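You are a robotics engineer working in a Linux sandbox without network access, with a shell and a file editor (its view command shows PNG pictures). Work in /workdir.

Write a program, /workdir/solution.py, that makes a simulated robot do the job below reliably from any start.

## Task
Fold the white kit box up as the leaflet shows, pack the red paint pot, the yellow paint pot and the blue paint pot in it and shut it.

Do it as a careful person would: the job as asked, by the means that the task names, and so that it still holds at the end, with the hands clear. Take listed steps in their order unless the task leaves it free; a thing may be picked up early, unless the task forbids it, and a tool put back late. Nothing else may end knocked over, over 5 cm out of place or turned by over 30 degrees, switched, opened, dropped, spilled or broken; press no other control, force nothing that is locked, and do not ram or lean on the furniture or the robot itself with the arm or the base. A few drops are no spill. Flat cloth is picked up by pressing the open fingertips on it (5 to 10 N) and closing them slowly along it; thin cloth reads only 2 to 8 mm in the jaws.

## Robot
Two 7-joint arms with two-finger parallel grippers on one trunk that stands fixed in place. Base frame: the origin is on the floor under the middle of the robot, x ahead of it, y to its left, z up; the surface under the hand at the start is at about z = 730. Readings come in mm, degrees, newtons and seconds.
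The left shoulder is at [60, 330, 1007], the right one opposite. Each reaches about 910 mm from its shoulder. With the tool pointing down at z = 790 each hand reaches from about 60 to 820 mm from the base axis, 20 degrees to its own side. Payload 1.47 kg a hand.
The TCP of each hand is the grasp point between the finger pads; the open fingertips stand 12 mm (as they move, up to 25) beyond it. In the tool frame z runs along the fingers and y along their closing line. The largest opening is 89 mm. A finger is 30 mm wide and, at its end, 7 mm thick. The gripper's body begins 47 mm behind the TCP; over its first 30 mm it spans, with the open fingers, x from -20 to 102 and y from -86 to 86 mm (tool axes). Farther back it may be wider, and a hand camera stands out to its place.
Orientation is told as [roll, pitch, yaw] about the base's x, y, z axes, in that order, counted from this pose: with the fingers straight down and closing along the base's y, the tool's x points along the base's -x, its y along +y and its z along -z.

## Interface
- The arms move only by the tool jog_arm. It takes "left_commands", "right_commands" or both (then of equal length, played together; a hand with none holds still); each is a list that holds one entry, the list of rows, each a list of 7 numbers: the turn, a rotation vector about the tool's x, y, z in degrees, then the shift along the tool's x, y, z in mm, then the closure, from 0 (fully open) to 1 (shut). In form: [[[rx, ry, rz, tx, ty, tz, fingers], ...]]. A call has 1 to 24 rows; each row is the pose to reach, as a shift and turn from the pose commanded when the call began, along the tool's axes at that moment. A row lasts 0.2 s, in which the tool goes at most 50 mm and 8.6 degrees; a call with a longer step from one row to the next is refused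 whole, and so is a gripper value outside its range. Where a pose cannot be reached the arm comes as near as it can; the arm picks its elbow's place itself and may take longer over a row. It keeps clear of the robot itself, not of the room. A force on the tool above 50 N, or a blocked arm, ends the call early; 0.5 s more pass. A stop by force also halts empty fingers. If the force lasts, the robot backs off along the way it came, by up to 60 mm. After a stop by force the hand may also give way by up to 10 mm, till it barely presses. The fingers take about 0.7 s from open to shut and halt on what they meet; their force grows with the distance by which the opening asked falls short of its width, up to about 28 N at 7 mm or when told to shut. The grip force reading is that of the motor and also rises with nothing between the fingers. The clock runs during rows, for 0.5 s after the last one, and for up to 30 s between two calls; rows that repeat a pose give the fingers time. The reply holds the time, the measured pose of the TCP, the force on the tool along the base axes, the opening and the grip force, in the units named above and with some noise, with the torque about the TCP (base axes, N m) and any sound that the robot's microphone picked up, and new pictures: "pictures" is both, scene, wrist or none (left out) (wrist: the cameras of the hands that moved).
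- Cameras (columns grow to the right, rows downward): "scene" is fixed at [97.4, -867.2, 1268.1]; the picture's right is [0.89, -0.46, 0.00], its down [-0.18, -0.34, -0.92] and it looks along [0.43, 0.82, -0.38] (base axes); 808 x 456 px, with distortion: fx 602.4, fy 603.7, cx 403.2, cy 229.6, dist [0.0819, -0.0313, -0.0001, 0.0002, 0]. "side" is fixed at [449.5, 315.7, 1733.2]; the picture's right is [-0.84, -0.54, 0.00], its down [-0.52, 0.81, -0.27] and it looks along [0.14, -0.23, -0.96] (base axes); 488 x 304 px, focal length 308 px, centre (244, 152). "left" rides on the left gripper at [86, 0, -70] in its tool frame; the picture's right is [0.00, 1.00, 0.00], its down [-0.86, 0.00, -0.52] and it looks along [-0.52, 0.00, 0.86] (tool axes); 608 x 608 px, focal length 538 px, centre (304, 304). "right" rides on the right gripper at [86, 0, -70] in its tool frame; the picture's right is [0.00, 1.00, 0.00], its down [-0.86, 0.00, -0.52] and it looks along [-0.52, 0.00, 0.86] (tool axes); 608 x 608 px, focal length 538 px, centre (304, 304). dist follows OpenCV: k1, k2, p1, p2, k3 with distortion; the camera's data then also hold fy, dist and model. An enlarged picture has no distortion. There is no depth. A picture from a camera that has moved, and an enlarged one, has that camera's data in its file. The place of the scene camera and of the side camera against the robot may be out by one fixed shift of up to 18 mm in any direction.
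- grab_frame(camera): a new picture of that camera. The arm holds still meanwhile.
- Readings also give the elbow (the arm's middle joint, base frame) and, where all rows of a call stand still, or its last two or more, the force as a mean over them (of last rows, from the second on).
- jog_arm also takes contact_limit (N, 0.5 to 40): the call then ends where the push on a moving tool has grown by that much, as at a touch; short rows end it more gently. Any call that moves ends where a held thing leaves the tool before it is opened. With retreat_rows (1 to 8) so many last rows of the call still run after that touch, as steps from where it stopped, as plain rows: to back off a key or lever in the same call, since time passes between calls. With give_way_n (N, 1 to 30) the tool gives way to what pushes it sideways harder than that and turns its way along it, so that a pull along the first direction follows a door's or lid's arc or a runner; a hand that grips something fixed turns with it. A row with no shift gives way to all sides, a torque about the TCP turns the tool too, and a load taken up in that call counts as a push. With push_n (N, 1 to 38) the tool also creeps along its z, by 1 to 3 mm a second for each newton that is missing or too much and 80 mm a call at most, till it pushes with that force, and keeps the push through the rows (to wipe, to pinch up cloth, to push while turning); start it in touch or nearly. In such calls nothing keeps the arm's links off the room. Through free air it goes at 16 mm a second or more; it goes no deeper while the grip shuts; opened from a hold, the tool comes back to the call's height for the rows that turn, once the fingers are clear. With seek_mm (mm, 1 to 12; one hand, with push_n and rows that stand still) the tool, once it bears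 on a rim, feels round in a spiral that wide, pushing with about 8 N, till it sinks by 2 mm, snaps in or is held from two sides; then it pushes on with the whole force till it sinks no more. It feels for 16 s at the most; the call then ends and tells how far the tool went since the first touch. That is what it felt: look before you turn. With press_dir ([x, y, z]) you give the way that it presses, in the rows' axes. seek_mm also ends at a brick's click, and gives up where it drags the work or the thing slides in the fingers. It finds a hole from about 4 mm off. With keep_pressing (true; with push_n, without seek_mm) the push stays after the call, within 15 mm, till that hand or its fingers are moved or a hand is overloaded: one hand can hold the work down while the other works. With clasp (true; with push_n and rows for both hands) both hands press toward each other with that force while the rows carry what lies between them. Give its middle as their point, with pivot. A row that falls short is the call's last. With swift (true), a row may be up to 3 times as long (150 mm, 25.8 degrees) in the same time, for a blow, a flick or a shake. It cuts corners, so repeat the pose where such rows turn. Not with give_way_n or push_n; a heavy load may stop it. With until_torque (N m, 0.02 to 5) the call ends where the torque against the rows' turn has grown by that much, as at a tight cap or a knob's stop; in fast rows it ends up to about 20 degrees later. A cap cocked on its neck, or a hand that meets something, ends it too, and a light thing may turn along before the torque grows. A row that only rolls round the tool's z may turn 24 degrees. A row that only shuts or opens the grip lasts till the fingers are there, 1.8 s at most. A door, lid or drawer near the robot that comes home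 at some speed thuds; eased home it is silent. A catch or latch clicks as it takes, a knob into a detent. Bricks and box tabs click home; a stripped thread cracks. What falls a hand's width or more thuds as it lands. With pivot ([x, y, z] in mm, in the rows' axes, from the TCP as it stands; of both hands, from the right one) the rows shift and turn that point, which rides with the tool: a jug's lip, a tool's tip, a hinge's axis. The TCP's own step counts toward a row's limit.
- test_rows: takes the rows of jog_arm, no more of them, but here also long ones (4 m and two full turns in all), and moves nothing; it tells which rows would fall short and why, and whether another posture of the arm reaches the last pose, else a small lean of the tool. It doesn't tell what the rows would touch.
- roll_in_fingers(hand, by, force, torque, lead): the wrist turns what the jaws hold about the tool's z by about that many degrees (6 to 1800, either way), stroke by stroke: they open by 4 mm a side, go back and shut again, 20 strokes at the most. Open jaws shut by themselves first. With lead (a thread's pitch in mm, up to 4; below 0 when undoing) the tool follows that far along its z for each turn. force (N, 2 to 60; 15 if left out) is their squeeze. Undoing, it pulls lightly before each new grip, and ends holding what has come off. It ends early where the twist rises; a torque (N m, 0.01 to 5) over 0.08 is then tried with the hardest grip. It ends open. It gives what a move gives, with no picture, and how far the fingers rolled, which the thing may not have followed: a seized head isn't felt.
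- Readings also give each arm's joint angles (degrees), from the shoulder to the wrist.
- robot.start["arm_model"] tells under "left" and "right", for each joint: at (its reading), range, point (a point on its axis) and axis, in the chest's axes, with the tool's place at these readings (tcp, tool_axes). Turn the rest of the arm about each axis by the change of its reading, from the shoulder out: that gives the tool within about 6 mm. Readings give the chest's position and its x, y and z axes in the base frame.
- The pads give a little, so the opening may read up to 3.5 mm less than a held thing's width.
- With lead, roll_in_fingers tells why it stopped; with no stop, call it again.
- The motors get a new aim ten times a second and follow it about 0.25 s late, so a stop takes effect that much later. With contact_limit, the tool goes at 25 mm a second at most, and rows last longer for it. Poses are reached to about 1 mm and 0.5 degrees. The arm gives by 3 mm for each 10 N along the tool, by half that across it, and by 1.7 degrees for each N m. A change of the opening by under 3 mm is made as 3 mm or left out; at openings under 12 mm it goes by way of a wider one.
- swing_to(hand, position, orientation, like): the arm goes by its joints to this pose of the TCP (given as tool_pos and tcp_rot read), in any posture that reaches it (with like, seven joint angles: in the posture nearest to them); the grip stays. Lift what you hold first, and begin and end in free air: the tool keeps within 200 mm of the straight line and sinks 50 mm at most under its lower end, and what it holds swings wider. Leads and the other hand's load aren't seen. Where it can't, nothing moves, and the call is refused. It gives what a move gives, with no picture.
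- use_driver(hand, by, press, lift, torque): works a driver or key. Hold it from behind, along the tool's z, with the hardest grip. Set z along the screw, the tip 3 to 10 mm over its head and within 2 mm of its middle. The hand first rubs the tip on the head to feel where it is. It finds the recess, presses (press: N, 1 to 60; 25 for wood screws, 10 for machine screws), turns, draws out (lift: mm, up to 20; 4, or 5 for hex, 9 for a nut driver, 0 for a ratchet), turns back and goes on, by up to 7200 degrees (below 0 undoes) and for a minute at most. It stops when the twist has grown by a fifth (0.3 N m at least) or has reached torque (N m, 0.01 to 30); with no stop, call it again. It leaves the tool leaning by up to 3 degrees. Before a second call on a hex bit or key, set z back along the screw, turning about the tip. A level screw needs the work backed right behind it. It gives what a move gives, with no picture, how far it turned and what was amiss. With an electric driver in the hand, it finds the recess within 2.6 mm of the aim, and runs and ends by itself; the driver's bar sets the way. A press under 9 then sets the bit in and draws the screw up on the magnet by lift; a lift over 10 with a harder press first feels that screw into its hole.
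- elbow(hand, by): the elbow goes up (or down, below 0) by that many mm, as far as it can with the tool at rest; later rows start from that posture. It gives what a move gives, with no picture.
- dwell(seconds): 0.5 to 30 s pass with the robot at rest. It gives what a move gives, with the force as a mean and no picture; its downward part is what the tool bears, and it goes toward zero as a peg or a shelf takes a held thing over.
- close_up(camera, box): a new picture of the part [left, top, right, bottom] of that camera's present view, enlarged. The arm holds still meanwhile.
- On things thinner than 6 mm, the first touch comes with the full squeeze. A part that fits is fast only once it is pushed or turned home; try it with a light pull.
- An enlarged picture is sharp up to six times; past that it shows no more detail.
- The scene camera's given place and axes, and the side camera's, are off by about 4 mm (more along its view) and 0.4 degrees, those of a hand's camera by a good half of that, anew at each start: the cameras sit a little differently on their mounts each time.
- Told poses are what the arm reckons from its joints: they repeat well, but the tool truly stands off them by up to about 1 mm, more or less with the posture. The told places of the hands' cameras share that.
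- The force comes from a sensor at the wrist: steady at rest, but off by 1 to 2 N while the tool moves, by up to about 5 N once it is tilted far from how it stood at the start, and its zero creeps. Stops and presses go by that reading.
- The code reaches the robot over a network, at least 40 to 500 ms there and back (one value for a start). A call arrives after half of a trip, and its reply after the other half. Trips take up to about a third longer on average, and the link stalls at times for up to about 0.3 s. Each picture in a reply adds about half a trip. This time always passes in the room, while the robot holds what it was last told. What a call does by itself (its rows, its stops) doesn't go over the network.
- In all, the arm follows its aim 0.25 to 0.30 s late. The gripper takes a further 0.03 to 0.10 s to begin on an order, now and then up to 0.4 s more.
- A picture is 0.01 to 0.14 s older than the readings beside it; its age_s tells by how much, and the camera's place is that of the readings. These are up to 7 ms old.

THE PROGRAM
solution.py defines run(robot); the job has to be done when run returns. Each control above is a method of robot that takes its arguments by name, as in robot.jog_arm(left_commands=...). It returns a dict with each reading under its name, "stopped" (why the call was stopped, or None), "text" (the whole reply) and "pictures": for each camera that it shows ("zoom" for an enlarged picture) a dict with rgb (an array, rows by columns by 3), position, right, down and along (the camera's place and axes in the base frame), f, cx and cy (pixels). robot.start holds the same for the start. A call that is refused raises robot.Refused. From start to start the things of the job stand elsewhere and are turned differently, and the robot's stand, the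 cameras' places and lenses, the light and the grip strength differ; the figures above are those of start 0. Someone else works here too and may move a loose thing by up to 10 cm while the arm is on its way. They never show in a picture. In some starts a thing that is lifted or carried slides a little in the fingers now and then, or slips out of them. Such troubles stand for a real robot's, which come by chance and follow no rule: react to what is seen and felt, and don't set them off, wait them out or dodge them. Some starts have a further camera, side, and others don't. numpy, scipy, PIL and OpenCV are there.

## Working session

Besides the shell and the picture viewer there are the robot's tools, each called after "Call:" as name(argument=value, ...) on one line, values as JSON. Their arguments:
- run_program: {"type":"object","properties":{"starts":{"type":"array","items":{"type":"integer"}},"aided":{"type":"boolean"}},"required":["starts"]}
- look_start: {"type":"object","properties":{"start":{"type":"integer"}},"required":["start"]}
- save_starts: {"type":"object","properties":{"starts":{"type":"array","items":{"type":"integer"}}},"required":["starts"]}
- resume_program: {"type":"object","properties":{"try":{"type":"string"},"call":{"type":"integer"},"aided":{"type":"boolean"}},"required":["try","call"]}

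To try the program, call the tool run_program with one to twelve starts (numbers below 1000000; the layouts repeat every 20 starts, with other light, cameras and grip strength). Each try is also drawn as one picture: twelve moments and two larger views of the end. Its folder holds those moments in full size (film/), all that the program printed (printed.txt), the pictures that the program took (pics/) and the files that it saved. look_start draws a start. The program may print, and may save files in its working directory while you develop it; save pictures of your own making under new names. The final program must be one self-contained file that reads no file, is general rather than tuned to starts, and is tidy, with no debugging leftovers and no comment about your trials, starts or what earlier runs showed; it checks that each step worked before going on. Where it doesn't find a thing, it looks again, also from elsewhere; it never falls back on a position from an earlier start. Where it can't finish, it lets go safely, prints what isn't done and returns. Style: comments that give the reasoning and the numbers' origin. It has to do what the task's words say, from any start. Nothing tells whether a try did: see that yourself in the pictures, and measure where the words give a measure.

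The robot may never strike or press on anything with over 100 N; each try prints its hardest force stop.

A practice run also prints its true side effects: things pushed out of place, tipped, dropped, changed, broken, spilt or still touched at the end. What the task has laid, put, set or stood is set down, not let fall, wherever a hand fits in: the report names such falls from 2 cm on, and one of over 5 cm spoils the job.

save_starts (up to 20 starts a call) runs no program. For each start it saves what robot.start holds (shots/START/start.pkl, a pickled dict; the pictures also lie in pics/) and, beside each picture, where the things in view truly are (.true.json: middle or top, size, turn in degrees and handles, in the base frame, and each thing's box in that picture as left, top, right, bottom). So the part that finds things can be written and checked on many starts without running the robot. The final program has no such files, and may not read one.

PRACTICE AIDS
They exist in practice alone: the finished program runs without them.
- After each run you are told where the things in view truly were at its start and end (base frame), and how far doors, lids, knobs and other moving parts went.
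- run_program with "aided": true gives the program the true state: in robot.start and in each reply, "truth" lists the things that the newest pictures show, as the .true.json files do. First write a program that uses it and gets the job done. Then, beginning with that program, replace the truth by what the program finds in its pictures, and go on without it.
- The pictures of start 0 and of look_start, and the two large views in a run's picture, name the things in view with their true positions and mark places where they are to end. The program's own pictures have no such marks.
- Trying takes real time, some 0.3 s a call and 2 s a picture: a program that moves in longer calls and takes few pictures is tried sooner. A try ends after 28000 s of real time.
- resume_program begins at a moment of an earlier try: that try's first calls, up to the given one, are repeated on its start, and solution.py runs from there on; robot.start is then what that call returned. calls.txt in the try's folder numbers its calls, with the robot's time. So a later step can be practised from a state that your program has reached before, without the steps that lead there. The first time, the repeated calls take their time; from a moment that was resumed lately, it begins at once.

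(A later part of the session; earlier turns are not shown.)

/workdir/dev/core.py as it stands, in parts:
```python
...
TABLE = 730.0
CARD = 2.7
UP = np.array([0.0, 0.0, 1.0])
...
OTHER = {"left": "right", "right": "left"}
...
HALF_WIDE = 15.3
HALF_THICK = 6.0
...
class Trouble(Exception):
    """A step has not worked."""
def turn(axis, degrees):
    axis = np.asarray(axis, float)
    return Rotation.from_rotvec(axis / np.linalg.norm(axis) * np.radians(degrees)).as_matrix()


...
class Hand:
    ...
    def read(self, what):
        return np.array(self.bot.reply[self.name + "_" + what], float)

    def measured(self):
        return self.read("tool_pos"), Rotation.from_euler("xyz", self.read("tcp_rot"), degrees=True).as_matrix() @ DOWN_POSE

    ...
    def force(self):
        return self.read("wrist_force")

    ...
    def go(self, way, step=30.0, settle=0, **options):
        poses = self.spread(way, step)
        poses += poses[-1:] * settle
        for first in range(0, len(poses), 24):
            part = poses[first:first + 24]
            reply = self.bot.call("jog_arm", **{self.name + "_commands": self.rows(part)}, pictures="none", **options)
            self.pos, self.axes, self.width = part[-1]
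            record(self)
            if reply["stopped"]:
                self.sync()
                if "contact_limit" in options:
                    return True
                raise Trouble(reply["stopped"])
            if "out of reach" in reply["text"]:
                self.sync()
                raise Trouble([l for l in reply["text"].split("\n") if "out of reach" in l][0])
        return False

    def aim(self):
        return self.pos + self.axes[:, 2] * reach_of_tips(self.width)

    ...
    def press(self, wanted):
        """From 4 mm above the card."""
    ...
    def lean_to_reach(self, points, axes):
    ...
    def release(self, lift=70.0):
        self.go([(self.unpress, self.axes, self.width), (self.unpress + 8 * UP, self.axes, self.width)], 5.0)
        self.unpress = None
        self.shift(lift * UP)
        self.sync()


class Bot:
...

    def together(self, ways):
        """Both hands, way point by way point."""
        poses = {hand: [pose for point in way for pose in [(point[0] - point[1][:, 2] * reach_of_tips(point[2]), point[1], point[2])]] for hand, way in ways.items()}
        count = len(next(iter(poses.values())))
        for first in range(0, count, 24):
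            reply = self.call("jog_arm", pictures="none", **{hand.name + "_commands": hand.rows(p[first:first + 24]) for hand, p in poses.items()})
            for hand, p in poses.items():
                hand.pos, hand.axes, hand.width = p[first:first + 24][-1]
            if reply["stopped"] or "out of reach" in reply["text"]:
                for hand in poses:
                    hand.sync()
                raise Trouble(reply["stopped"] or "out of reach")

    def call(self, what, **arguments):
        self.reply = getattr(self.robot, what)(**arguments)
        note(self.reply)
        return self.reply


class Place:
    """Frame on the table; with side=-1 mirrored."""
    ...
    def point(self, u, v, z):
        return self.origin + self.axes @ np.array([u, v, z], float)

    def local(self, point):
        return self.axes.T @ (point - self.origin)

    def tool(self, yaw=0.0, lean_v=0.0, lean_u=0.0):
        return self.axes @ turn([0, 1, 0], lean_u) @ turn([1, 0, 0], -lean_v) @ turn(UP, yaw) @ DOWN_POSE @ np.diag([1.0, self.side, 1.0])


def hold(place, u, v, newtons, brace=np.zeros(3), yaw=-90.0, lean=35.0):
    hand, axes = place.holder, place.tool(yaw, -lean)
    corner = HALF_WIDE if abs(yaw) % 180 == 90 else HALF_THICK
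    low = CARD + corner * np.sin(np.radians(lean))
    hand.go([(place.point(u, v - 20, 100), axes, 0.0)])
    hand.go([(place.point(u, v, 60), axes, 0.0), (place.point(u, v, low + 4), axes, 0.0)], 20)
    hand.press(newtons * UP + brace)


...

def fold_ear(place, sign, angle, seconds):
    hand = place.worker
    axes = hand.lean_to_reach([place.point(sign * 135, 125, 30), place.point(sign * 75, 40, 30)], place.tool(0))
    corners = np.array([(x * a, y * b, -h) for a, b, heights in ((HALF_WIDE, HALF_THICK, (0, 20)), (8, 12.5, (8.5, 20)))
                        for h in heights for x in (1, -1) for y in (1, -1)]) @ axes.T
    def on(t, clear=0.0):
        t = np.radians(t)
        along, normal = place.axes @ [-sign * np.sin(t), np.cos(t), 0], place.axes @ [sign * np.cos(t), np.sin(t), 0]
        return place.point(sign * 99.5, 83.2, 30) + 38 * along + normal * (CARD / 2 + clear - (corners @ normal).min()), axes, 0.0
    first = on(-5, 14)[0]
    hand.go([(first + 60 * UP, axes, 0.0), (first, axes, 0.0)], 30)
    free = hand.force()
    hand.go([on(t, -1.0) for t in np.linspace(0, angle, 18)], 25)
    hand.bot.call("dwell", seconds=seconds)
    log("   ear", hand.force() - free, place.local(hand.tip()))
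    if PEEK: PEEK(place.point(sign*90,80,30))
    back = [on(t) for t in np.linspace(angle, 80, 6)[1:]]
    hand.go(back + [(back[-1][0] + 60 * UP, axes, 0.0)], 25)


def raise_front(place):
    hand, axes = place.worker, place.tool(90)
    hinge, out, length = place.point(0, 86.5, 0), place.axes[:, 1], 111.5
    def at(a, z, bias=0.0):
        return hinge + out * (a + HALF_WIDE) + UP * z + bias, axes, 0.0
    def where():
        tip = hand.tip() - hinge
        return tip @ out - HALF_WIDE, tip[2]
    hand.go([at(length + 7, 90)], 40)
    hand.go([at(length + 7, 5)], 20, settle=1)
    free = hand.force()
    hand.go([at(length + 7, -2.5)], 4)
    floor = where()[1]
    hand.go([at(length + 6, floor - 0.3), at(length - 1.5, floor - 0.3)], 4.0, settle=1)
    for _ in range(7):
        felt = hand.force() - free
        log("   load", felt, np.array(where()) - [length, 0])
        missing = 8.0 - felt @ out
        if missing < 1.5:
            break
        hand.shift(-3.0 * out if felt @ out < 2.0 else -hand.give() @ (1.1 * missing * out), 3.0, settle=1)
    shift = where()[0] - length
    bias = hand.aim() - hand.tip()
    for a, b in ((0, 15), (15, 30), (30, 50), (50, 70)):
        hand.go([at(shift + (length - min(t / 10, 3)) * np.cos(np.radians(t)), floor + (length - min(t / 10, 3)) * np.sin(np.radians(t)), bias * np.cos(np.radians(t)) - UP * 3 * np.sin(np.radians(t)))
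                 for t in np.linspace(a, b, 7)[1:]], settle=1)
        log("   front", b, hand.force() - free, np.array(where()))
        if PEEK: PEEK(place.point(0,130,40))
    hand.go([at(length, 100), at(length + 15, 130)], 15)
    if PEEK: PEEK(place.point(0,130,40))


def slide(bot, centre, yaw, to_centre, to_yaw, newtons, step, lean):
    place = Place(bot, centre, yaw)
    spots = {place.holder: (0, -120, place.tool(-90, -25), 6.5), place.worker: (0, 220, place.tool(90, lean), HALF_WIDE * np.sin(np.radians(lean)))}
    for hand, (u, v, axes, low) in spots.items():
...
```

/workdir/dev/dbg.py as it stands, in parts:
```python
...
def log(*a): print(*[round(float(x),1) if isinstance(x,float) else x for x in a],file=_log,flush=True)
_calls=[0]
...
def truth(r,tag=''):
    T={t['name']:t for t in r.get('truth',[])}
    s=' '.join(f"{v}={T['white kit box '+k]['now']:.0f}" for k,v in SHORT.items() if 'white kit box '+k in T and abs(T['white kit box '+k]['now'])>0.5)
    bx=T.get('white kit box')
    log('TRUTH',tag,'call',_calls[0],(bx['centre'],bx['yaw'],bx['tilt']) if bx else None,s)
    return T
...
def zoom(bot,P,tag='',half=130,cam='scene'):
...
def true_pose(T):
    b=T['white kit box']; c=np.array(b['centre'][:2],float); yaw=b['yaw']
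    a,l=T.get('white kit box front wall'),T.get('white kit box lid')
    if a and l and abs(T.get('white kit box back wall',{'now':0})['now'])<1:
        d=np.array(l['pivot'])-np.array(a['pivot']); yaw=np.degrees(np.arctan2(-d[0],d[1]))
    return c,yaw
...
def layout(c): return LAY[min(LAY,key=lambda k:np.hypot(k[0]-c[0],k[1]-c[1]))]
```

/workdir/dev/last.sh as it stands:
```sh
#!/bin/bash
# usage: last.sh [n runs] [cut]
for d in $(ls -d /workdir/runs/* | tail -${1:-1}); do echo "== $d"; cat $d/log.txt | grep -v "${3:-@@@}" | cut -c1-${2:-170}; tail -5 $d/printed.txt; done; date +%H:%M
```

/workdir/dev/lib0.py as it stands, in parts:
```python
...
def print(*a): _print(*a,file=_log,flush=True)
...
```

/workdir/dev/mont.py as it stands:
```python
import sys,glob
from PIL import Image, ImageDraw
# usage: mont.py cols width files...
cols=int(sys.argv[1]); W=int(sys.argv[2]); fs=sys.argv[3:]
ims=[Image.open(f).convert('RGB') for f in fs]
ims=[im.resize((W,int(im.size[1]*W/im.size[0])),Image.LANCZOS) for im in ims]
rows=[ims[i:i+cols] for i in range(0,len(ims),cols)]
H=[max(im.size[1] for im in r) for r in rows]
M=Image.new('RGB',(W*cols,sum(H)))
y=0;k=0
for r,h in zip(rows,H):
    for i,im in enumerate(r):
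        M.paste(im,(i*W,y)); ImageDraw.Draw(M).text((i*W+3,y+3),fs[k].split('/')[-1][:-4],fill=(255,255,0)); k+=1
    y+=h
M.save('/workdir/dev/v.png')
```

```bash
cd /workdir
cat >> dev/dbg.py <<'EOF'
_SPH=np.array([(0,0,10,16),(0,0,-20,20),(0,25,-42,26),(0,-25,-42,26),(0,15,-72,38),(0,-15,-72,38),(-10,0,-105,48),(0,0,-150,48),(0,0,-200,50),(0,0,-247,55),(95,0,-80,30),(70,0,-110,16),(48,0,-130,16)],float)
def clearance(hand,poses):
    o=hand.bot.hands[OTHER[hand.name]]; op,oa=o.measured(); Q=op+_SPH[:,:3]@oa.T
    best=min((np.linalg.norm((p+_SPH[:,:3]@a.T)[:,None]-Q[None],axis=2)-_SPH[:,3][:,None]-_SPH[:,3][None]).min() for p,a,w in poses)
    if best<25: log('  CLOSE',hand.name,best,'call',_calls[0]+1)
EOF
python3 - <<'EOF'
s=open('dev/core.py').read()
s=s.replace("        poses += poses[-1:] * settle\n","        poses += poses[-1:] * settle\n        clearance(self, poses)\n")
i=s.index('    def together('); j=s.index('    def call(self, what')
s=s[:i]+s[j:]
i=s.index('def hold('); j=s.index('def fold_ear(')
s=s[:i]+'''def park(place):
    """The worker waits on its own side."""
    hand = place.worker
    here = place.local(hand.aim())
    spot = place.point(-20, 230, 140)
    hand.go([(place.point(here[0], here[1], max(here[2], 95)), hand.axes, 0.0), (spot, hand.lean_to_reach([spot], place.tool(0)), 0.0)], 45)


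def hold(place, u, v, newtons, brace=np.zeros(3), lean=35.0):
    hand = place.holder
    axes = hand.lean_to_reach([place.point(u, v, 0), place.point(u, v - 20, 90)], place.tool(-90, -lean))
    low = CARD + HALF_WIDE * abs(axes[2, 0]) + HALF_THICK * abs(axes[2, 1])
    hand.go([(place.point(u, v - 20, 100), axes, 0.0)], 45)
    hand.go([(place.point(u, v, 60), axes, 0.0), (place.point(u, v, low + 4), axes, 0.0)], 20, settle=1)
    hand.press(newtons * UP + brace)


class Flap:
    """Works a flat flap."""
    def __init__(self, hand, hinge, out, length, axes):
        self.hand, self.hinge, self.out, self.length, self.axes = hand, hinge, out, length, axes
        self.across = np.cross(UP, out)

    def at(self, a, z, bias=0.0):
        return self.hinge + self.out * (a + HALF_WIDE) + UP * z + bias, self.axes, 0.0

    def where(self):
        tip = self.hand.tip() - self.hinge
        return tip @ self.out - HALF_WIDE, tip[2]

    def felt(self):
        return self.hand.force() - self.free

    def probe(self):
        a = self.length - 2 * HALF_WIDE - 8
        self.hand.go([self.at(a, 90)], 45)
        self.hand.go([self.at(a, 30), self.at(a, 7)], 20, settle=1)
        self.free = self.hand.force()
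        self.hand.go([self.at(a, -0.5)], 4)
        self.floor = self.where()[1] - CARD
        log("   floor", self.floor, self.felt())
        self.hand.go([self.at(a, 7), self.at(self.length + 7, 7)], 20)

    def load(self, edge, z, newtons):
        hand = self.hand
        hand.go([self.at(edge + 7, z), self.at(edge - 1.5, z)], 4.0, settle=1)
        for _ in range(7):
            felt = self.felt()
            log("   load", felt, np.array(self.where()) - [self.length, 0])
            missing = newtons - felt @ self.out
            if missing < 1.8:
                return self.where()[0], hand.aim() - hand.tip()
            if felt @ self.out < 2.0:
                hand.shift(-3.0 * self.out, settle=1)
            else:
                hand.shift(-hand.give() @ (1.1 * missing * self.out - (felt @ self.across) * self.across), 3.0, settle=1)
        raise Trouble("no edge")


def raise_flap(hand, hinge, out, length, axes, angle, radius, seconds, aside=np.zeros(3)):
    flap = Flap(hand, hinge, out, length, axes)
    at = flap.at
    flap.probe()
    floor, edge = flap.floor, length
    for preload in (15, 17, 19):
        flap.hinge = hinge
        edge, bias = flap.load(edge, floor + 0.2, preload)
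        give = hand.give()
        hand.go([at(edge - length * (1 - np.cos(t)), floor + length * np.sin(t), bias - give @ (preload * (np.cos(t) - 1) * out + (preload * np.sin(t) - min(15 * t, 5.0)) * UP))
                 for t in np.radians(np.linspace(0, 34, 8)[1:])])
        log("   prised", flap.felt(), np.array(flap.where()))
        hand.go([at(edge + 8, 0.4 * length), at(edge + 8, 5, aside)], 10)
        flap.hinge = hinge + aside
        edge, bias = flap.load(edge - 1, floor + 1, preload - 7)
        begin = np.radians(6)
        shift = edge - length * np.cos(1.6 * begin)
        hand.go([at(shift + length * np.cos(t), floor + 1 + length * (np.sin(t) - np.sin(begin)), bias) for t in np.linspace(begin, np.radians(50), 9)[1:]], settle=1)
        log("   arc", flap.felt(), np.array(flap.where()), shift)
        if flap.felt() @ out > 2.0:
            break
        hand.go([at(edge + 9, flap.where()[1] + 3), at(edge + 9, 4)], 15)
    else:
        raise Trouble("flap slips")
    half = CARD / 2
    def on(t):
        t = np.radians(t)
        bias = -give @ (3.5 * (np.sin(t) * out - np.cos(t) * UP))
        if t < np.pi / 2:
            return at(shift + length * np.cos(t) + half * np.sin(t), min(radius, length * np.sin(t) - 7), bias)
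        return at(shift + radius * np.cos(t) + half * np.sin(t), half + radius * np.sin(t) - half * np.cos(t), bias)
    hand.go([on(t) for t in np.linspace(60, angle, 12)], settle=1)
    log("   folded", flap.felt(), np.array(flap.where()))
    hand.bot.call('dwell', seconds=seconds)
    hand.go([on(t) for t in np.linspace(angle, 70, 6)[1:]] + [at(shift + length * 0.6, 95)], 25)


def fold_side(place, sign):
    out = sign * place.axes[:, 0]
    park(place)
    hold(place, -sign * 35, -50, 35, -7 * out)
    raise_flap(place.worker, place.point(sign * 96.5, 10, 0), out, 53, place.tool(0), 146, 42, 8, 30 * place.axes[:, 1])
    park(place)
    place.holder.release()


'''+s[j:]
i=s.index('def raise_front(')
s=s[:i]+'''def raise_front(place):
    hand, length = place.worker, 111.5
    flap = Flap(hand, place.point(0, 86.5, 0), place.axes[:, 1], length, place.tool(90))
    at = flap.at
    flap.probe()
    floor = flap.floor
    edge, bias = flap.load(length, floor + 0.2, 8.0)
    shift = edge - length
    for a, b in ((0, 15), (15, 30), (30, 50), (50, 70)):
        hand.go([at(shift + (length - min(t / 10, 3)) * np.cos(np.radians(t)), floor + (length - min(t / 10, 3)) * np.sin(np.radians(t)), bias * np.cos(np.radians(t)) - UP * 3 * np.sin(np.radians(t)))
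                 for t in np.linspace(a, b, 7)[1:]], settle=1)
        log("   front", b, flap.felt(), np.array(flap.where()))
        if PEEK: PEEK(place.point(0,130,40))
    hand.go([at(length, 100), at(length + 15, 130)], 15)
    if PEEK: PEEK(place.point(0,130,40))


def slide(place, spot, axes, to_centre, by_yaw):
    """Pinch a wall and slide the blank."""
    hand = place.worker
    hand.go([(spot + 80 * UP, axes, 40.0)], 45)
    hand.go([(spot, axes, 40.0)], 20)
    hand.go([(spot, axes, 0.0)], 4, settle=4)
    log("   pinch", hand.read("width"), hand.force())
    centre, way = place.origin[:2], []
    count = int((np.linalg.norm(to_centre - centre) + 4.0 * abs(by_yaw)) / 16) + 1
    for share in np.arange(1, count + 1) / count:
        rotation = turn(UP, share * by_yaw)
        way.append((np.append(centre + share * (to_centre - centre), TABLE) + rotation @ (spot - place.origin), rotation @ axes, 0.0))
    hand.go(way)
    log("   slid", hand.force())
    spot, axes, _ = way[-1]
    hand.go([(spot, axes, 40.0)], 4, settle=3)
    hand.go([(spot + 80 * UP, axes, 40.0)], 30)
'''
open('dev/core.py','w').write(s)
EOF
cat > dev/e.py <<'EOF'
def run(robot):
    global PEEK
    bot=Bot(robot)
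    c,yaw=true_pose(truth(robot.start))
    n,edge,yc=layout(c)
    try:
        P=Place(bot,c,yaw)
        park(Place(bot,c,yaw,-1))
        fold_side(P,-1)
        park(Place(bot,c,yaw,-1))
        slide(P,P.point(-98,0,20),P.tool(90),np.array([edge+125.0,yc]),-yaw)
        c,yaw=true_pose(zoom(bot,np.array([edge+125.0,yc,760]),'slid'))
        P=Place(bot,c,yaw)
        fold_side(P,1)
        c,yaw=true_pose(zoom(bot,P.point(0,0,30),'folded'))
        for side in (1,-1):
            P=Place(bot,c,yaw,side)
            park(P)
            hold(P,0,-55,15)
            PEEK=(lambda p: zoom(bot,p,'peek')) if side>0 else None
            for sign in (1,-1):
                fold_ear(P,sign,172,0.5 if side>0 else 3)
            park(P)
            if side>0: P.holder.release()
            c,yaw=true_pose(zoom(bot,P.point(0,0,30),'ears'))
        P=Place(bot,c,yaw,-1)
        PEEK=lambda p: zoom(bot,p,'peek')
        raise_front(P)
    except Trouble as e:
        log('TROUBLE',e)
EOF
cat dev/dbg.py dev/core.py dev/e.py > solution.py
```

```text
(no output)
```

Call:
run_program(starts=[10,2,6], aided=true)

```text
start 10: the program ran to its end; ended at 8 s after 3 calls; force stops 0; side effects: none; picture: runs/020_start10/film.png
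truly, at the start (base frame, mm): white kit box middle [460.0, 92.0, 731.0], turned 27.0 degrees; red paint pot middle [492.0, -261.0, 744.0], turned -37.0 degrees; white kit box inside top [460.0, 93.0, 733.0], turned 27.0 degrees; yellow paint pot middle [347.0, -288.0, 744.0], turned 33.0 degrees; blue paint pot middle [625.0, -153.0, 744.0], turned 13.0 degrees; white kit box back wall middle [410.0, 193.0, 731.0], turned to -0.0 degrees (shut 90.0, open 0.0); white kit box right side middle [571.0, 147.0, 731.0], turned to 0.0 degrees (shut 90.0, open 0.0); white kit box left side middle [350.0, 37.0, 731.0], turned to 0.0 degrees (shut 90.0, open 0.0); white kit box front wall middle [511.0, -9.0, 731.0], turned to -0.0 degrees (shut 90.0, open 0.0); white kit box right back ear middle [520.0, 248.0, 731.0], turned to 0.0 degrees (shut 90.0, open 0.0); white kit box left back ear middle [300.0, 137.0, 731.0], turned to 0.0 degrees (shut 90.0, open 0.0); white kit box wall top middle [525.0, -36.0, 731.0], turned to -0.0 degrees (shut 90.0, open 0.0); white kit box right front ear middle [621.0, 47.0, 731.0], turned to -0.0 degrees (shut 90.0, open 0.0); white kit box left front ear middle [401.0, -64.0, 731.0], turned to -0.0 degrees (shut 90.0, open 0.0); white kit box lid middle [361.0, 290.0, 731.0], turned to -0.0 degrees (shut 90.0, open 0.0); white kit box inner wall middle [538.0, -62.0, 731.0], turned to -0.0 degrees (shut 90.0, open 0.0)
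truly, at the end (base frame, mm): white kit box middle [460.0, 92.0, 731.0], turned 27.0 degrees; red paint pot middle [492.0, -261.0, 744.0], turned -37.0 degrees; white kit box inside top [460.0, 93.0, 733.0], turned 27.0 degrees; yellow paint pot middle [347.0, -288.0, 744.0], turned 33.0 degrees; blue paint pot middle [625.0, -153.0, 744.0], turned 13.0 degrees; white kit box inner wall middle [538.0, -62.0, 731.0], turned to -0.0 degrees (shut 90.0, open 0.0); white kit box wall top middle [525.0, -36.0, 731.0], turned to -0.0 degrees (shut 90.0, open 0.0); white kit box front wall middle [511.0, -9.0, 731.0], turned to -0.0 degrees (shut 90.0, open 0.0); white kit box lid middle [361.0, 290.0, 731.0], turned to -0.0 degrees (shut 90.0, open 0.0); white kit box left lid wing middle [259.0, 242.0, 731.0], turned to 0.0 degrees (shut 90.0, open 0.0); white kit box lid flap middle [315.0, 382.0, 731.0], turned to 0.0 degrees (shut 90.0, open 0.0); white kit box right front ear middle [621.0, 47.0, 731.0], turned to -0.0 degrees (shut 90.0, open 0.0); white kit box left front ear middle [401.0, -64.0, 731.0], turned to -0.0 degrees (shut 90.0, open 0.0); white kit box back wall middle [410.0, 193.0, 731.0], turned to -0.0 degrees (shut 90.0, open 0.0); white kit box right lid wing middle [460.0, 343.0, 731.0], turned to 0.0 degrees (shut 90.0, open 0.0); white kit box left back ear middle [300.0, 137.0, 731.0], turned to 0.0 degrees (shut 90.0, open 0.0)
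truly, parts that move: white kit box back wall turns from 90 (shut) to 0 (open) degrees: -0 at the start, -0 to -0 on the way, -0 at the end; white kit box right side turns from 90 (shut) to 0 (open) degrees: 0 at the start, 0 to 0 on the way, 0 at the end; white kit box left side turns from 90 (shut) to 0 (open) degrees: 0 at the start, 0 to 0 on the way, 0 at the end; white kit box front wall turns from 90 (shut) to 0 (open) degrees: -0 at the start, -0 to -0 on the way, -0 at the end; white kit box right back ear turns from 90 (shut) to 0 (open) degrees: 0 at the start, 0 to 0 on the way, 0 at the end; white kit box left back ear turns from 90 (shut) to 0 (open) degrees: 0 at the start, 0 to 0 on the way, 0 at the end; white kit box wall top turns from 90 (shut) to 0 (open) degrees: -0 at the start, -0 to -0 on the way, -0 at the end; white kit box right front ear turns from 90 (shut) to 0 (open) degrees: -0 at the start, -0 to -0 on the way, -0 at the end

start 2: the program ran to its end; ended at 25 s after 12 calls; force stops 1, the hardest at 50 N; side effects: kit box is still touched; picture: runs/020_start2/film.png
truly, at the start (base frame, mm): white kit box middle [459.0, 167.0, 731.0], turned -9.0 degrees; red paint pot middle [435.0, -197.0, 744.0], turned -122.0 degrees; white kit box inside top [459.0, 169.0, 733.0], turned -9.0 degrees; yellow paint pot middle [438.0, -99.0, 744.0], turned 18.0 degrees; blue paint pot middle [522.0, -193.0, 744.0], turned 121.0 degrees; white kit box back wall middle [476.0, 279.0, 731.0], turned to -0.0 degrees (shut 90.0, open 0.0); white kit box left back ear middle [354.0, 297.0, 731.0], turned to 0.0 degrees (shut 90.0, open 0.0); white kit box left side middle [337.0, 186.0, 731.0], turned to 0.0 degrees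 (shut 90.0, open 0.0); white kit box lid middle [492.0, 386.0, 731.0], turned to 0.0 degrees (shut 90.0, open 0.0); white kit box right back ear middle [598.0, 260.0, 731.0], turned to 0.0 degrees (shut 90.0, open 0.0); white kit box right side middle [581.0, 149.0, 731.0], turned to 0.0 degrees (shut 90.0, open 0.0); white kit box left lid wing middle [381.0, 406.0, 731.0], turned to 0.0 degrees (shut 90.0, open 0.0); white kit box front wall middle [442.0, 55.0, 731.0], turned to -0.0 degrees (shut 90.0, open 0.0); white kit box left front ear middle [321.0, 74.0, 731.0], turned to -0.0 degrees (shut 90.0, open 0.0); white kit box wall top middle [438.0, 26.0, 731.0], turned to -0.0 degrees (shut 90.0, open 0.0); white kit box right lid wing middle [604.0, 372.0, 731.0], turned to 0.0 degrees (shut 90.0, open 0.0)
truly, at the end (base frame, mm): white kit box middle [459.0, 167.0, 731.0], turned -9.0 degrees; red paint pot middle [435.0, -197.0, 744.0], turned -122.0 degrees; white kit box inside top [459.0, 169.0, 733.0], turned -9.0 degrees; yellow paint pot middle [438.0, -99.0, 744.0], turned 18.0 degrees; blue paint pot middle [522.0, -193.0, 744.0], turned 121.0 degrees; white kit box left side middle [337.0, 186.0, 732.0], turned to 0.0 degrees (shut 90.0, open 0.0); white kit box front wall middle [442.0, 55.0, 732.0], turned to 0.0 degrees (shut 90.0, open 0.0); white kit box wall top middle [437.0, 26.0, 732.0], turned to -0.0 degrees (shut 90.0, open 0.0); white kit box right front ear middle [564.0, 38.0, 732.0], turned to 0.0 degrees (shut 90.0, open 0.0); white kit box left back ear middle [354.0, 297.0, 732.0], turned to 0.4 degrees (shut 90.0, open 0.0); white kit box right side middle [581.0, 149.0, 732.0], turned to 0.0 degrees (shut 90.0, open 0.0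); white kit box inner wall middle [433.0, -3.0, 732.0], turned to -0.0 degrees (shut 90.0, open 0.0); white kit box left front ear middle [320.0, 74.0, 732.0], turned to 0.1 degrees (shut 90.0, open 0.0); white kit box back wall middle [476.0, 279.0, 731.0], turned to 0.0 degrees (shut 90.0, open 0.0); white kit box right back ear middle [597.0, 260.0, 732.0], turned to 0.0 degrees (shut 90.0, open 0.0); white kit box left lid wing middle [381.0, 406.0, 732.0], turned to 0.0 degrees (shut 90.0, open 0.0)
truly, parts that move: white kit box back wall turns from 90 (shut) to 0 (open) degrees: -0 at the start, -0 to 0.1 on the way, 0 at the end; white kit box left back ear turns from 90 (shut) to 0 (open) degrees: 0 at the start, 0 to 0.4 on the way, 0.4 at the end; white kit box left side turns from 90 (shut) to 0 (open) degrees: 0 at the start, -0.1 to 0 on the way, 0 at the end; white kit box lid turns from 90 (shut) to 0 (open) degrees: 0 at the start, 0 to 0 on the way, -0 at the end; white kit box right back ear turns from 90 (shut) to 0 (open) degrees: 0 at the start, 0 to 0 on the way, 0 at the end; white kit box right side turns from 90 (shut) to 0 (open) degrees: 0 at the start, 0 to 0 on the way, 0 at the end; white kit box left lid wing turns from 90 (shut) to 0 (open) degrees: 0 at the start, 0 to 0 on the way, 0 at the end; white kit box front wall turns from 90 (shut) to 0 (open) degrees: -0 at the start, -0 to -0 on the way, 0 at the end

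start 6: the program ran to its end; ended at 14 s after 6 calls; force stops 0; side effects: kit box is still touched; picture: runs/020_start6/film.png
truly, at the start (base frame, mm): white kit box middle [645.0, 262.0, 731.0], turned -5.0 degrees; red paint pot middle [518.0, -146.0, 744.0], turned -106.0 degrees; white kit box inside top [645.0, 264.0, 733.0], turned -5.0 degrees; yellow paint pot middle [766.0, 5.0, 744.0], turned 95.0 degrees; blue paint pot middle [657.0, -31.0, 744.0], turned 48.0 degrees; white kit box left side middle [522.0, 273.0, 731.0], turned to 0.0 degrees (shut 90.0, open 0.0); white kit box left front ear middle [513.0, 161.0, 731.0], turned to -0.0 degrees (shut 90.0, open 0.0); white kit box inner wall middle [630.0, 90.0, 731.0], turned to -0.0 degrees (shut 90.0, open 0.0); white kit box left back ear middle [533.0, 385.0, 731.0], turned to 0.0 degrees (shut 90.0, open 0.0); white kit box wall top middle [632.0, 120.0, 731.0], turned to -0.0 degrees (shut 90.0, open 0.0); white kit box front wall middle [635.0, 149.0, 731.0], turned to -0.0 degrees (shut 90.0, open 0.0); white kit box left lid wing middle [553.0, 496.0, 731.0], turned to 0.0 degrees (shut 90.0, open 0.0)
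truly, at the end (base frame, mm): white kit box middle [646.0, 263.0, 731.0], turned -5.0 degrees; red paint pot middle [518.0, -146.0, 744.0], turned -106.0 degrees; white kit box inside top [646.0, 264.0, 733.0], turned -5.0 degrees; yellow paint pot middle [766.0, 5.0, 744.0], turned 95.0 degrees; blue paint pot middle [657.0, -31.0, 744.0], turned 48.0 degrees; white kit box front wall middle [636.0, 150.0, 732.0], turned to 0.0 degrees (shut 90.0, open 0.0); white kit box wall top middle [633.0, 120.0, 732.0], turned to -0.0 degrees (shut 90.0, open 0.0); white kit box right front ear middle [758.0, 140.0, 732.0], turned to 0.0 degrees (shut 90.0, open 0.0); white kit box inner wall middle [631.0, 91.0, 732.0], turned to -0.0 degrees (shut 90.0, open 0.0); white kit box right side middle [768.0, 252.0, 731.0], turned to 0.0 degrees (shut 90.0, open 0.0); white kit box left front ear middle [513.0, 161.0, 732.0], turned to 0.0 degrees (shut 90.0, open 0.0); white kit box lid middle [665.0, 483.0, 731.0], turned to 0.0 degrees (shut 90.0, open 0.0); white kit box left side middle [523.0, 273.0, 731.0], turned to 0.0 degrees (shut 90.0, open 0.0); white kit box back wall middle [656.0, 375.0, 731.0], turned to 0.0 degrees (shut 90.0, open 0.0); white kit box left lid wing middle [553.0, 496.0, 731.0], turned to 0.0 degrees (shut 90.0, open 0.0); white kit box lid flap middle [674.0, 586.0, 731.0], turned to -0.0 degrees (shut 90.0, open 0.0)
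truly, parts that move: white kit box left side turns from 90 (shut) to 0 (open) degrees: 0 at the start, 0 to 0 on the way, 0 at the end; white kit box left front ear turns from 90 (shut) to 0 (open) degrees: -0 at the start, -0 to -0 on the way, 0 at the end; white kit box inner wall turns from 90 (shut) to 0 (open) degrees: -0 at the start, -0 to -0 on the way, -0 at the end; white kit box left back ear turns from 90 (shut) to 0 (open) degrees: 0 at the start, 0 to 0 on the way, 0 at the end; white kit box wall top turns from 90 (shut) to 0 (open) degrees: -0 at the start, -0 to -0 on the way, -0 at the end; white kit box front wall turns from 90 (shut) to 0 (open) degrees: -0 at the start, -0 to -0 on the way, 0 at the end; white kit box left lid wing turns from 90 (shut) to 0 (open) degrees: 0 at the start, 0 to 0 on the way, 0 at the end; white kit box right front ear turns from 90 (shut) to 0 (open) degrees: -0 at the start, -0 to -0 on the way, 0 at the end
```

```bash
/workdir/dev/last.sh 3 170 'press\|lean 0'
```

```text
== /workdir/runs/020_start10
TRUTH  call 0 ([460.0, 92.0, 731.0], 27.0, 0) 
  NOTE right hand out of reach, approached as far as the arm can: row 6 (row 6: joint 7 at its end (1 is at the shoulder); short by 13.0 mm and 8.0 degrees)
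TROUBLE right hand out of reach, approached as far as the arm can: row 6 (row 6: joint 7 at its end (1 is at the shoulder); short by 13.0 mm and 8.0 degrees)
== /workdir/runs/020_start2
TRUTH  call 0 ([459.0, 167.0, 731.0], -9.0, 0) 
   floor -0.5 [-16.8   7.4  36.4]
  NOTE stops so far: 1, the hardest at 50 N
  NOTE stopped in row 6 (left hand): the force on the tool passed its limit at 50 N (the readings are from after the stop); the commanded pose is now the measured one
TROUBLE stopped in row 6 (left hand): the force on the tool passed its limit at 50 N (the readings are from after the stop); the commanded pose is now the measured one
== /workdir/runs/020_start6
TRUTH  call 0 ([645.0, 262.0, 731.0], -5.0, 0) 
   lean 10.0
  NOTE stops so far: 1
  NOTE stopped in row 10 (right hand): the arm was blocked; the commanded pose is now the measured one
TROUBLE stopped in row 10 (right hand): the arm was blocked; the commanded pose is now the measured one
15:01
```

```bash
cd /workdir; cat > dev/rec.py <<'EOF'
import sys,numpy as np
np.set_printoptions(precision=1,suppress=True,linewidth=200)
for l in open(sys.argv[1]).readlines()[-int(sys.argv[2]):]:
    p=l.split(); v=np.array(p[1:],float); print(p[0][0],v[:3],'d',v[3:6]-v[:3],'F',v[6:9],'q',np.round(v[9:16]).astype(int))
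EOF
python3 dev/rec.py runs/020_start6/rec.txt 5; echo; python3 dev/rec.py runs/020_start2/rec.txt 6; grep press runs/020_start[26]/log.txt; python3 dev/mont.py 2 640 runs/020_start2/film/11*.png runs/020_start6/film/11*.png
```

```text
l [645.1 492.9 870. ] d [-0.4 -0.3 -0.1] F [0.  0.2 0.2] q [ 119  -52 -112   85  -48   76 -174]
r [673.8 189.2 830. ] d [ 0.2  0.2 -0.5] F [-0.2 -0.2  0. ] q [ 31  56   7  66  44  34 -86]
r [675.5 209.1 747.6] d [-0.1  0.2 -0. ] F [-0.2 -0.1 -0.1] q [ 32  69   9  56  43  30 -87]
r [675.5 209.1 741.1] d [0.3 0.1 1.8] F [-0.8 -0.4  2.7] q [ 32  70   9  56  43  30 -88]
r [660.8 205.1 701.4] d [15.3  4.  42.1] F [-0.6  0.1  1.2] q [ 30  68  13  59  45  24 -93]

r [471.1 109.1 714.2] d [15.4  3.1 27.3] F [ 6.5 -1.2 36.6] q [  75   40  -36  113   98   38 -116]
l [335.7 195.9 820. ] d [0.5 0.2 0.1] F [0.1 0.2 0.1] q [  75  -30  -52  158  -33   47 -138]
l [335.7 195.9 737. ] d [-0.8  0.2  0.4] F [0.  0.2 0. ] q [  95   -8  -74  162  -21   22 -148]
l [335.7 195.9 729.5] d [-0.7 -0.2  2.7] F [-16.8   7.6  36.4] q [ 102   -5  -79  161  -14   21 -153]
l [290.7 202.8 737. ] d [-0.8 -0.2 -0.1] F [-0.2  0.1  0. ] q [  79  -17  -60  169  -38   24 -134]
l [299.1 201.5 729.7] d [-4.2  0.7 -0. ] F [0.  0.1 0.1] q [  82  -13  -64  168  -34   21 -137]
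runs/020_start2/log.txt:   press [-1.2 -0.9  4.3]
runs/020_start2/log.txt:   press [ 3.9 -1.4 35.9]
runs/020_start2/log.txt:   press [ 6.3 -1.1 36.2]
runs/020_start6/log.txt:   press [-0.6 -0.3  2.8]
```

View /workdir/dev/v.png

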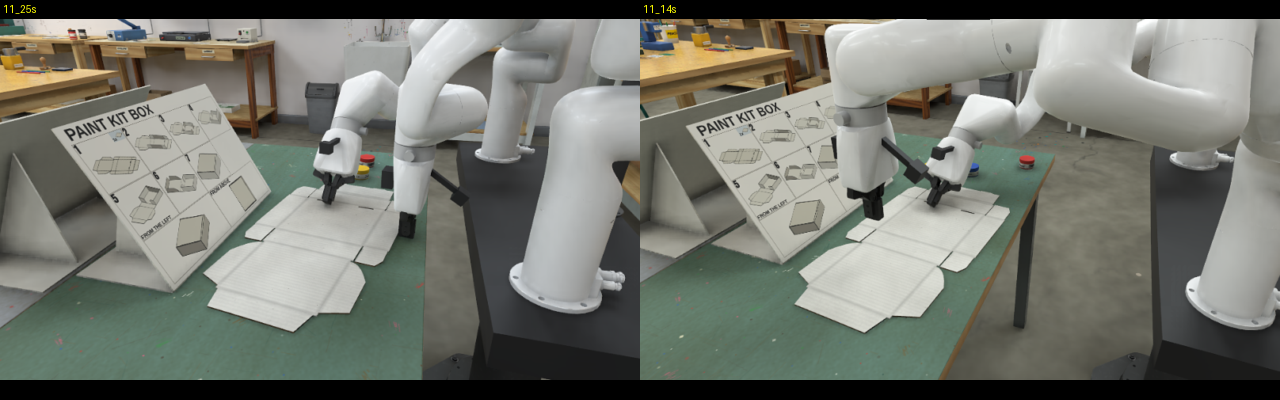

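```bash
cd /workdir
python3 - <<'EOF'
s=open('dev/core.py').read()
s=s.replace("hand.lean_to_reach([spot], place.tool(0))","hand.lean_to_reach([spot], place.tool(50))")
s=s.replace("place.point(sign * 75, 40, 30)], place.tool(0))","place.point(sign * 75, 40, 30)], place.tool(25))")
s=s.replace("    hand.press(newtons * UP + brace)","    hand.press(min(newtons, 29.0 / np.linalg.norm(hand.give() @ UP)) * UP + brace)")
s=s.replace('''        self.hand, self.hinge, self.out, self.length, self.axes = hand, hinge, out, length, axes
        self.across = np.cross(UP, out)
''','''        self.hand, self.hinge, self.out, self.length = hand, hinge, out, length
        self.across = np.cross(UP, out)
        self.axes = turn(self.across, -2.0) @ turn(out, 1.5) @ axes
''')
s=s.replace("self.hand.go([self.at(a, -0.5)], 4)","self.hand.go([self.at(a, 0.5)], 4, settle=1)")
s=s.replace("self.at(a, 7)], 20, settle=1)","self.at(a, 8)], 20, settle=1)").replace("[self.at(a, 7), self.at(self.length + 7, 7)]","[self.at(a, 8), self.at(self.length + 7, 8)]")
s=s.replace("hold(place, -sign * 35, -50, 35, -7 * out)","hold(place, -30 if sign > 0 else 10, -55, 33, -7 * out)")
s=s.replace("place.point(sign * 96.5, 10, 0), out, 53, place.tool(0), 146, 42, 8, 30 *","place.point(sign * 96.5, 5, 0), out, 53, place.tool(0), 146, 42, 8, 35 *")
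open('dev/core.py','w').write(s)
EOF
cat dev/dbg.py dev/core.py dev/e.py > solution.py
```

```text
(no output)
```

Call:
run_program(starts=[10,2,6], aided=true)

```text
start 10: the program ran to its end; ended at 3 s after 1 calls; force stops 0; side effects: none; picture: runs/021_start10/film.png
truly, at the start (base frame, mm): white kit box middle [460.0, 92.0, 731.0], turned 27.0 degrees; red paint pot middle [492.0, -261.0, 744.0], turned -37.0 degrees; white kit box inside top [460.0, 93.0, 733.0], turned 27.0 degrees; yellow paint pot middle [347.0, -288.0, 744.0], turned 33.0 degrees; blue paint pot middle [625.0, -153.0, 744.0], turned 13.0 degrees; white kit box back wall middle [410.0, 193.0, 731.0], turned to -0.0 degrees (shut 90.0, open 0.0); white kit box right side middle [571.0, 147.0, 731.0], turned to 0.0 degrees (shut 90.0, open 0.0); white kit box left side middle [350.0, 37.0, 731.0], turned to 0.0 degrees (shut 90.0, open 0.0); white kit box front wall middle [511.0, -9.0, 731.0], turned to -0.0 degrees (shut 90.0, open 0.0); white kit box right back ear middle [520.0, 248.0, 731.0], turned to 0.0 degrees (shut 90.0, open 0.0); white kit box left back ear middle [300.0, 137.0, 731.0], turned to 0.0 degrees (shut 90.0, open 0.0); white kit box wall top middle [525.0, -36.0, 731.0], turned to -0.0 degrees (shut 90.0, open 0.0); white kit box right front ear middle [621.0, 47.0, 731.0], turned to -0.0 degrees (shut 90.0, open 0.0); white kit box left front ear middle [401.0, -64.0, 731.0], turned to -0.0 degrees (shut 90.0, open 0.0); white kit box lid middle [361.0, 290.0, 731.0], turned to -0.0 degrees (shut 90.0, open 0.0); white kit box inner wall middle [538.0, -62.0, 731.0], turned to -0.0 degrees (shut 90.0, open 0.0)
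truly, at the end (base frame, mm): white kit box middle [460.0, 92.0, 731.0], turned 27.0 degrees; red paint pot middle [492.0, -261.0, 744.0], turned -37.0 degrees; white kit box inside top [460.0, 93.0, 733.0], turned 27.0 degrees; yellow paint pot middle [347.0, -288.0, 744.0], turned 33.0 degrees; blue paint pot middle [625.0, -153.0, 744.0], turned 13.0 degrees; white kit box inner wall middle [538.0, -62.0, 731.0], turned to -0.0 degrees (shut 90.0, open 0.0); white kit box wall top middle [525.0, -36.0, 731.0], turned to -0.0 degrees (shut 90.0, open 0.0); white kit box front wall middle [511.0, -9.0, 731.0], turned to -0.0 degrees (shut 90.0, open 0.0); white kit box left front ear middle [401.0, -64.0, 731.0], turned to -0.0 degrees (shut 90.0, open 0.0); white kit box right front ear middle [621.0, 47.0, 731.0], turned to -0.0 degrees (shut 90.0, open 0.0); white kit box left side middle [350.0, 37.0, 731.0], turned to 0.0 degrees (shut 90.0, open 0.0); white kit box back wall middle [410.0, 193.0, 731.0], turned to -0.0 degrees (shut 90.0, open 0.0); white kit box right side middle [571.0, 147.0, 731.0], turned to 0.0 degrees (shut 90.0, open 0.0); white kit box right back ear middle [520.0, 248.0, 731.0], turned to 0.0 degrees (shut 90.0, open 0.0); white kit box left back ear middle [300.0, 137.0, 731.0], turned to 0.0 degrees (shut 90.0, open 0.0); kit box leaflet middle [794.0, 85.0, 863.0], turned -91.0 degrees
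truly, parts that move: white kit box back wall turns from 90 (shut) to 0 (open) degrees: -0 at the start, -0 to -0 on the way, -0 at the end; white kit box right side turns from 90 (shut) to 0 (open) degrees: 0 at the start, 0 to 0 on the way, 0 at the end; white kit box left side turns from 90 (shut) to 0 (open) degrees: 0 at the start, 0 to 0 on the way, 0 at the end; white kit box front wall turns from 90 (shut) to 0 (open) degrees: -0 at the start, -0 to -0 on the way, -0 at the end; white kit box right back ear turns from 90 (shut) to 0 (open) degrees: 0 at the start, 0 to 0 on the way, 0 at the end; white kit box left back ear turns from 90 (shut) to 0 (open) degrees: 0 at the start, 0 to 0 on the way, 0 at the end; white kit box wall top turns from 90 (shut) to 0 (open) degrees: -0 at the start, -0 to -0 on the way, -0 at the end; white kit box right front ear turns from 90 (shut) to 0 (open) degrees: -0 at the start, -0 to -0 on the way, -0 at the end

start 2: the program ran to its end; ended at 248 s after 116 calls; force stops 0; side effects: kit box is still touched; picture: runs/021_start2/film.png
truly, at the start (base frame, mm): white kit box middle [459.0, 167.0, 731.0], turned -9.0 degrees; red paint pot middle [435.0, -197.0, 744.0], turned -122.0 degrees; white kit box inside top [459.0, 169.0, 733.0], turned -9.0 degrees; yellow paint pot middle [438.0, -99.0, 744.0], turned 18.0 degrees; blue paint pot middle [522.0, -193.0, 744.0], turned 121.0 degrees; white kit box back wall middle [476.0, 279.0, 731.0], turned to -0.0 degrees (shut 90.0, open 0.0); white kit box left back ear middle [354.0, 297.0, 731.0], turned to 0.0 degrees (shut 90.0, open 0.0); white kit box left side middle [337.0, 186.0, 731.0], turned to 0.0 degrees (shut 90.0,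 open 0.0); white kit box lid middle [492.0, 386.0, 731.0], turned to 0.0 degrees (shut 90.0, open 0.0); white kit box right back ear middle [598.0, 260.0, 731.0], turned to 0.0 degrees (shut 90.0, open 0.0); white kit box right side middle [581.0, 149.0, 731.0], turned to 0.0 degrees (shut 90.0, open 0.0); white kit box left lid wing middle [381.0, 406.0, 731.0], turned to 0.0 degrees (shut 90.0, open 0.0); white kit box front wall middle [442.0, 55.0, 731.0], turned to -0.0 degrees (shut 90.0, open 0.0); white kit box left front ear middle [321.0, 74.0, 731.0], turned to -0.0 degrees (shut 90.0, open 0.0); white kit box wall top middle [438.0, 26.0, 731.0], turned to -0.0 degrees (shut 90.0, open 0.0); white kit box right lid wing middle [604.0, 372.0, 731.0], turned to 0.0 degrees (shut 90.0, open 0.0)
truly, at the end (base frame, mm): white kit box middle [386.0, 160.0, 731.0], turned 1.0 degrees; red paint pot middle [435.0, -197.0, 744.0], turned -122.0 degrees; white kit box inside top [386.0, 162.0, 733.0], turned 1.0 degrees; yellow paint pot middle [438.0, -99.0, 744.0], turned 18.0 degrees; blue paint pot middle [522.0, -193.0, 744.0], turned 121.0 degrees; white kit box back wall middle [384.0, 274.0, 731.0], turned to 0.1 degrees (shut 90.0, open 0.0); white kit box right back ear middle [462.0, 244.0, 766.0], turned to 90.8 degrees (shut 90.0, open 0.0); white kit box left back ear middle [301.0, 240.0, 769.0], turned to 94.6 degrees (shut 90.0, open 0.0); white kit box right side middle [491.0, 162.0, 757.0], turned to 70.6 degrees (shut 90.0, open 0.0); white kit box left side middle [276.0, 158.0, 755.0], turned to 61.1 degrees (shut 90.0, open 0.0); white kit box lid middle [382.0, 381.0, 732.0], turned to -0.1 degrees (shut 90.0, open 0.0); white kit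 box inner wall middle [389.0, -12.0, 733.0], turned to -1.6 degrees (shut 90.0, open 0.0); white kit box right front ear middle [465.0, 81.0, 766.0], turned to 94.2 degrees (shut 90.0, open 0.0); white kit box wall top middle [388.0, 17.0, 732.0], turned to 3.8 degrees (shut 90.0, open 0.0); white kit box front wall middle [388.0, 47.0, 732.0], turned to 0.2 degrees (shut 90.0, open 0.0); white kit box left lid wing middle [269.0, 383.0, 732.0], turned to 0.2 degrees (shut 90.0, open 0.0)
truly, parts that move: white kit box back wall turns from 90 (shut) to 0 (open) degrees: -0 at the start, -0.1 to 0.1 on the way, 0.1 at the end; white kit box left back ear turns from 90 (shut) to 0 (open) degrees: 0 at the start, -20.8 to 172 on the way, 94.6 at the end; white kit box left side turns from 90 (shut) to 0 (open) degrees: 0 at the start, 0 to 143.7 on the way, 61.1 at the end; white kit box lid turns from 90 (shut) to 0 (open) degrees: 0 at the start, -0.1 to 0.1 on the way, -0.1 at the end; white kit box right back ear turns from 90 (shut) to 0 (open) degrees: 0 at the start, -11.4 to 166.2 on the way, 90.8 at the end; white kit box right side turns from 90 (shut) to 0 (open) degrees: 0 at the start, 0 to 140.2 on the way, 70.6 at the end; white kit box left lid wing turns from 90 (shut) to 0 (open) degrees: 0 at the start, 0 to 0.2 on the way, 0.2 at the end; white kit box front wall turns from 90 (shut) to 0 (open) degrees: -0 at the start, -0 to 12 on the way, 0.2 at the end

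start 6: the program ran to its end; ended at 210 s after 106 calls; force stops 0; side effects: kit box is still touched; picture: runs/021_start6/film.png
truly, at the start (base frame, mm): white kit box middle [645.0, 262.0, 731.0], turned -5.0 degrees; red paint pot middle [518.0, -146.0, 744.0], turned -106.0 degrees; white kit box inside top [645.0, 264.0, 733.0], turned -5.0 degrees; yellow paint pot middle [766.0, 5.0, 744.0], turned 95.0 degrees; blue paint pot middle [657.0, -31.0, 744.0], turned 48.0 degrees; white kit box left side middle [522.0, 273.0, 731.0], turned to 0.0 degrees (shut 90.0, open 0.0); white kit box left front ear middle [513.0, 161.0, 731.0], turned to -0.0 degrees (shut 90.0, open 0.0); white kit box inner wall middle [630.0, 90.0, 731.0], turned to -0.0 degrees (shut 90.0, open 0.0); white kit box left back ear middle [533.0, 385.0, 731.0], turned to 0.0 degrees (shut 90.0, open 0.0); white kit box wall top middle [632.0, 120.0, 731.0], turned to -0.0 degrees (shut 90.0, open 0.0); white kit box front wall middle [635.0, 149.0, 731.0], turned to -0.0 degrees (shut 90.0, open 0.0); white kit box left lid wing middle [553.0, 496.0, 731.0], turned to 0.0 degrees (shut 90.0, open 0.0)
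truly, at the end (base frame, mm): white kit box middle [575.0, 213.0, 731.0], turned 0.0 degrees; red paint pot middle [518.0, -146.0, 744.0], turned -106.0 degrees; white kit box inside top [575.0, 215.0, 733.0], turned 0.0 degrees; yellow paint pot middle [766.0, 5.0, 744.0], turned 95.0 degrees; blue paint pot middle [657.0, -31.0, 744.0], turned 48.0 degrees; white kit box back wall middle [575.0, 326.0, 731.0], turned to 0.1 degrees (shut 90.0, open 0.0); white kit box left back ear middle [500.0, 297.0, 765.0], turned to 89.1 degrees (shut 90.0, open 0.0); white kit box right back ear middle [652.0, 295.0, 766.0], turned to 92.2 degrees (shut 90.0, open 0.0); white kit box left side middle [471.0, 213.0, 757.0], turned to 73.8 degrees (shut 90.0, open 0.0); white kit box right side middle [680.0, 213.0, 757.0], turned to 72.0 degrees (shut 90.0, open 0.0); white kit box lid middle [576.0, 434.0, 732.0], turned to -0.1 degrees (shut 90.0, open 0.0); white kit box inner wall middle [574.0, 40.0, 732.0], turned to -0.7 degrees (shut 90.0, open 0.0); white kit box left front ear middle [499.0, 133.0, 765.0], turned to 95.3 degrees (shut 90.0, open 0.0); white kit box right front ear middle [651.0, 130.0, 766.0], turned to 90.8 degrees (shut 90.0, open 0.0); white kit box wall top middle [574.0, 70.0, 732.0], turned to -0.7 degrees (shut 90.0, open 0.0); white kit box front wall middle [575.0, 100.0, 732.0], turned to 0.7 degrees (shut 90.0, open 0.0)
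truly, parts that move: white kit box left side turns from 90 (shut) to 0 (open) degrees: 0 at the start, 0 to 143 on the way, 73.8 at the end; white kit box left front ear turns from 90 (shut) to 0 (open) degrees: -0 at the start, -18.9 to 166.8 on the way, 95.3 at the end; white kit box inner wall turns from 90 (shut) to 0 (open) degrees: -0 at the start, -0.7 to 13.6 on the way, -0.7 at the end; white kit box left back ear turns from 90 (shut) to 0 (open) degrees: 0 at the start, -18.9 to 166.1 on the way, 89.1 at the end; white kit box wall top turns from 90 (shut) to 0 (open) degrees: -0 at the start, -0.7 to 14.7 on the way, -0.7 at the end; white kit box front wall turns from 90 (shut) to 0 (open) degrees: -0 at the start, -0 to 14.7 on the way, 0.7 at the end; white kit box left lid wing turns from 90 (shut) to 0 (open) degrees: 0 at the start, 0 to 0.1 on the way, 0.1 at the end; white kit box right front ear turns from 90 (shut) to 0 (open) degrees: -0 at the start, -13.6 to 159.7 on the way, 90.8 at the end
```

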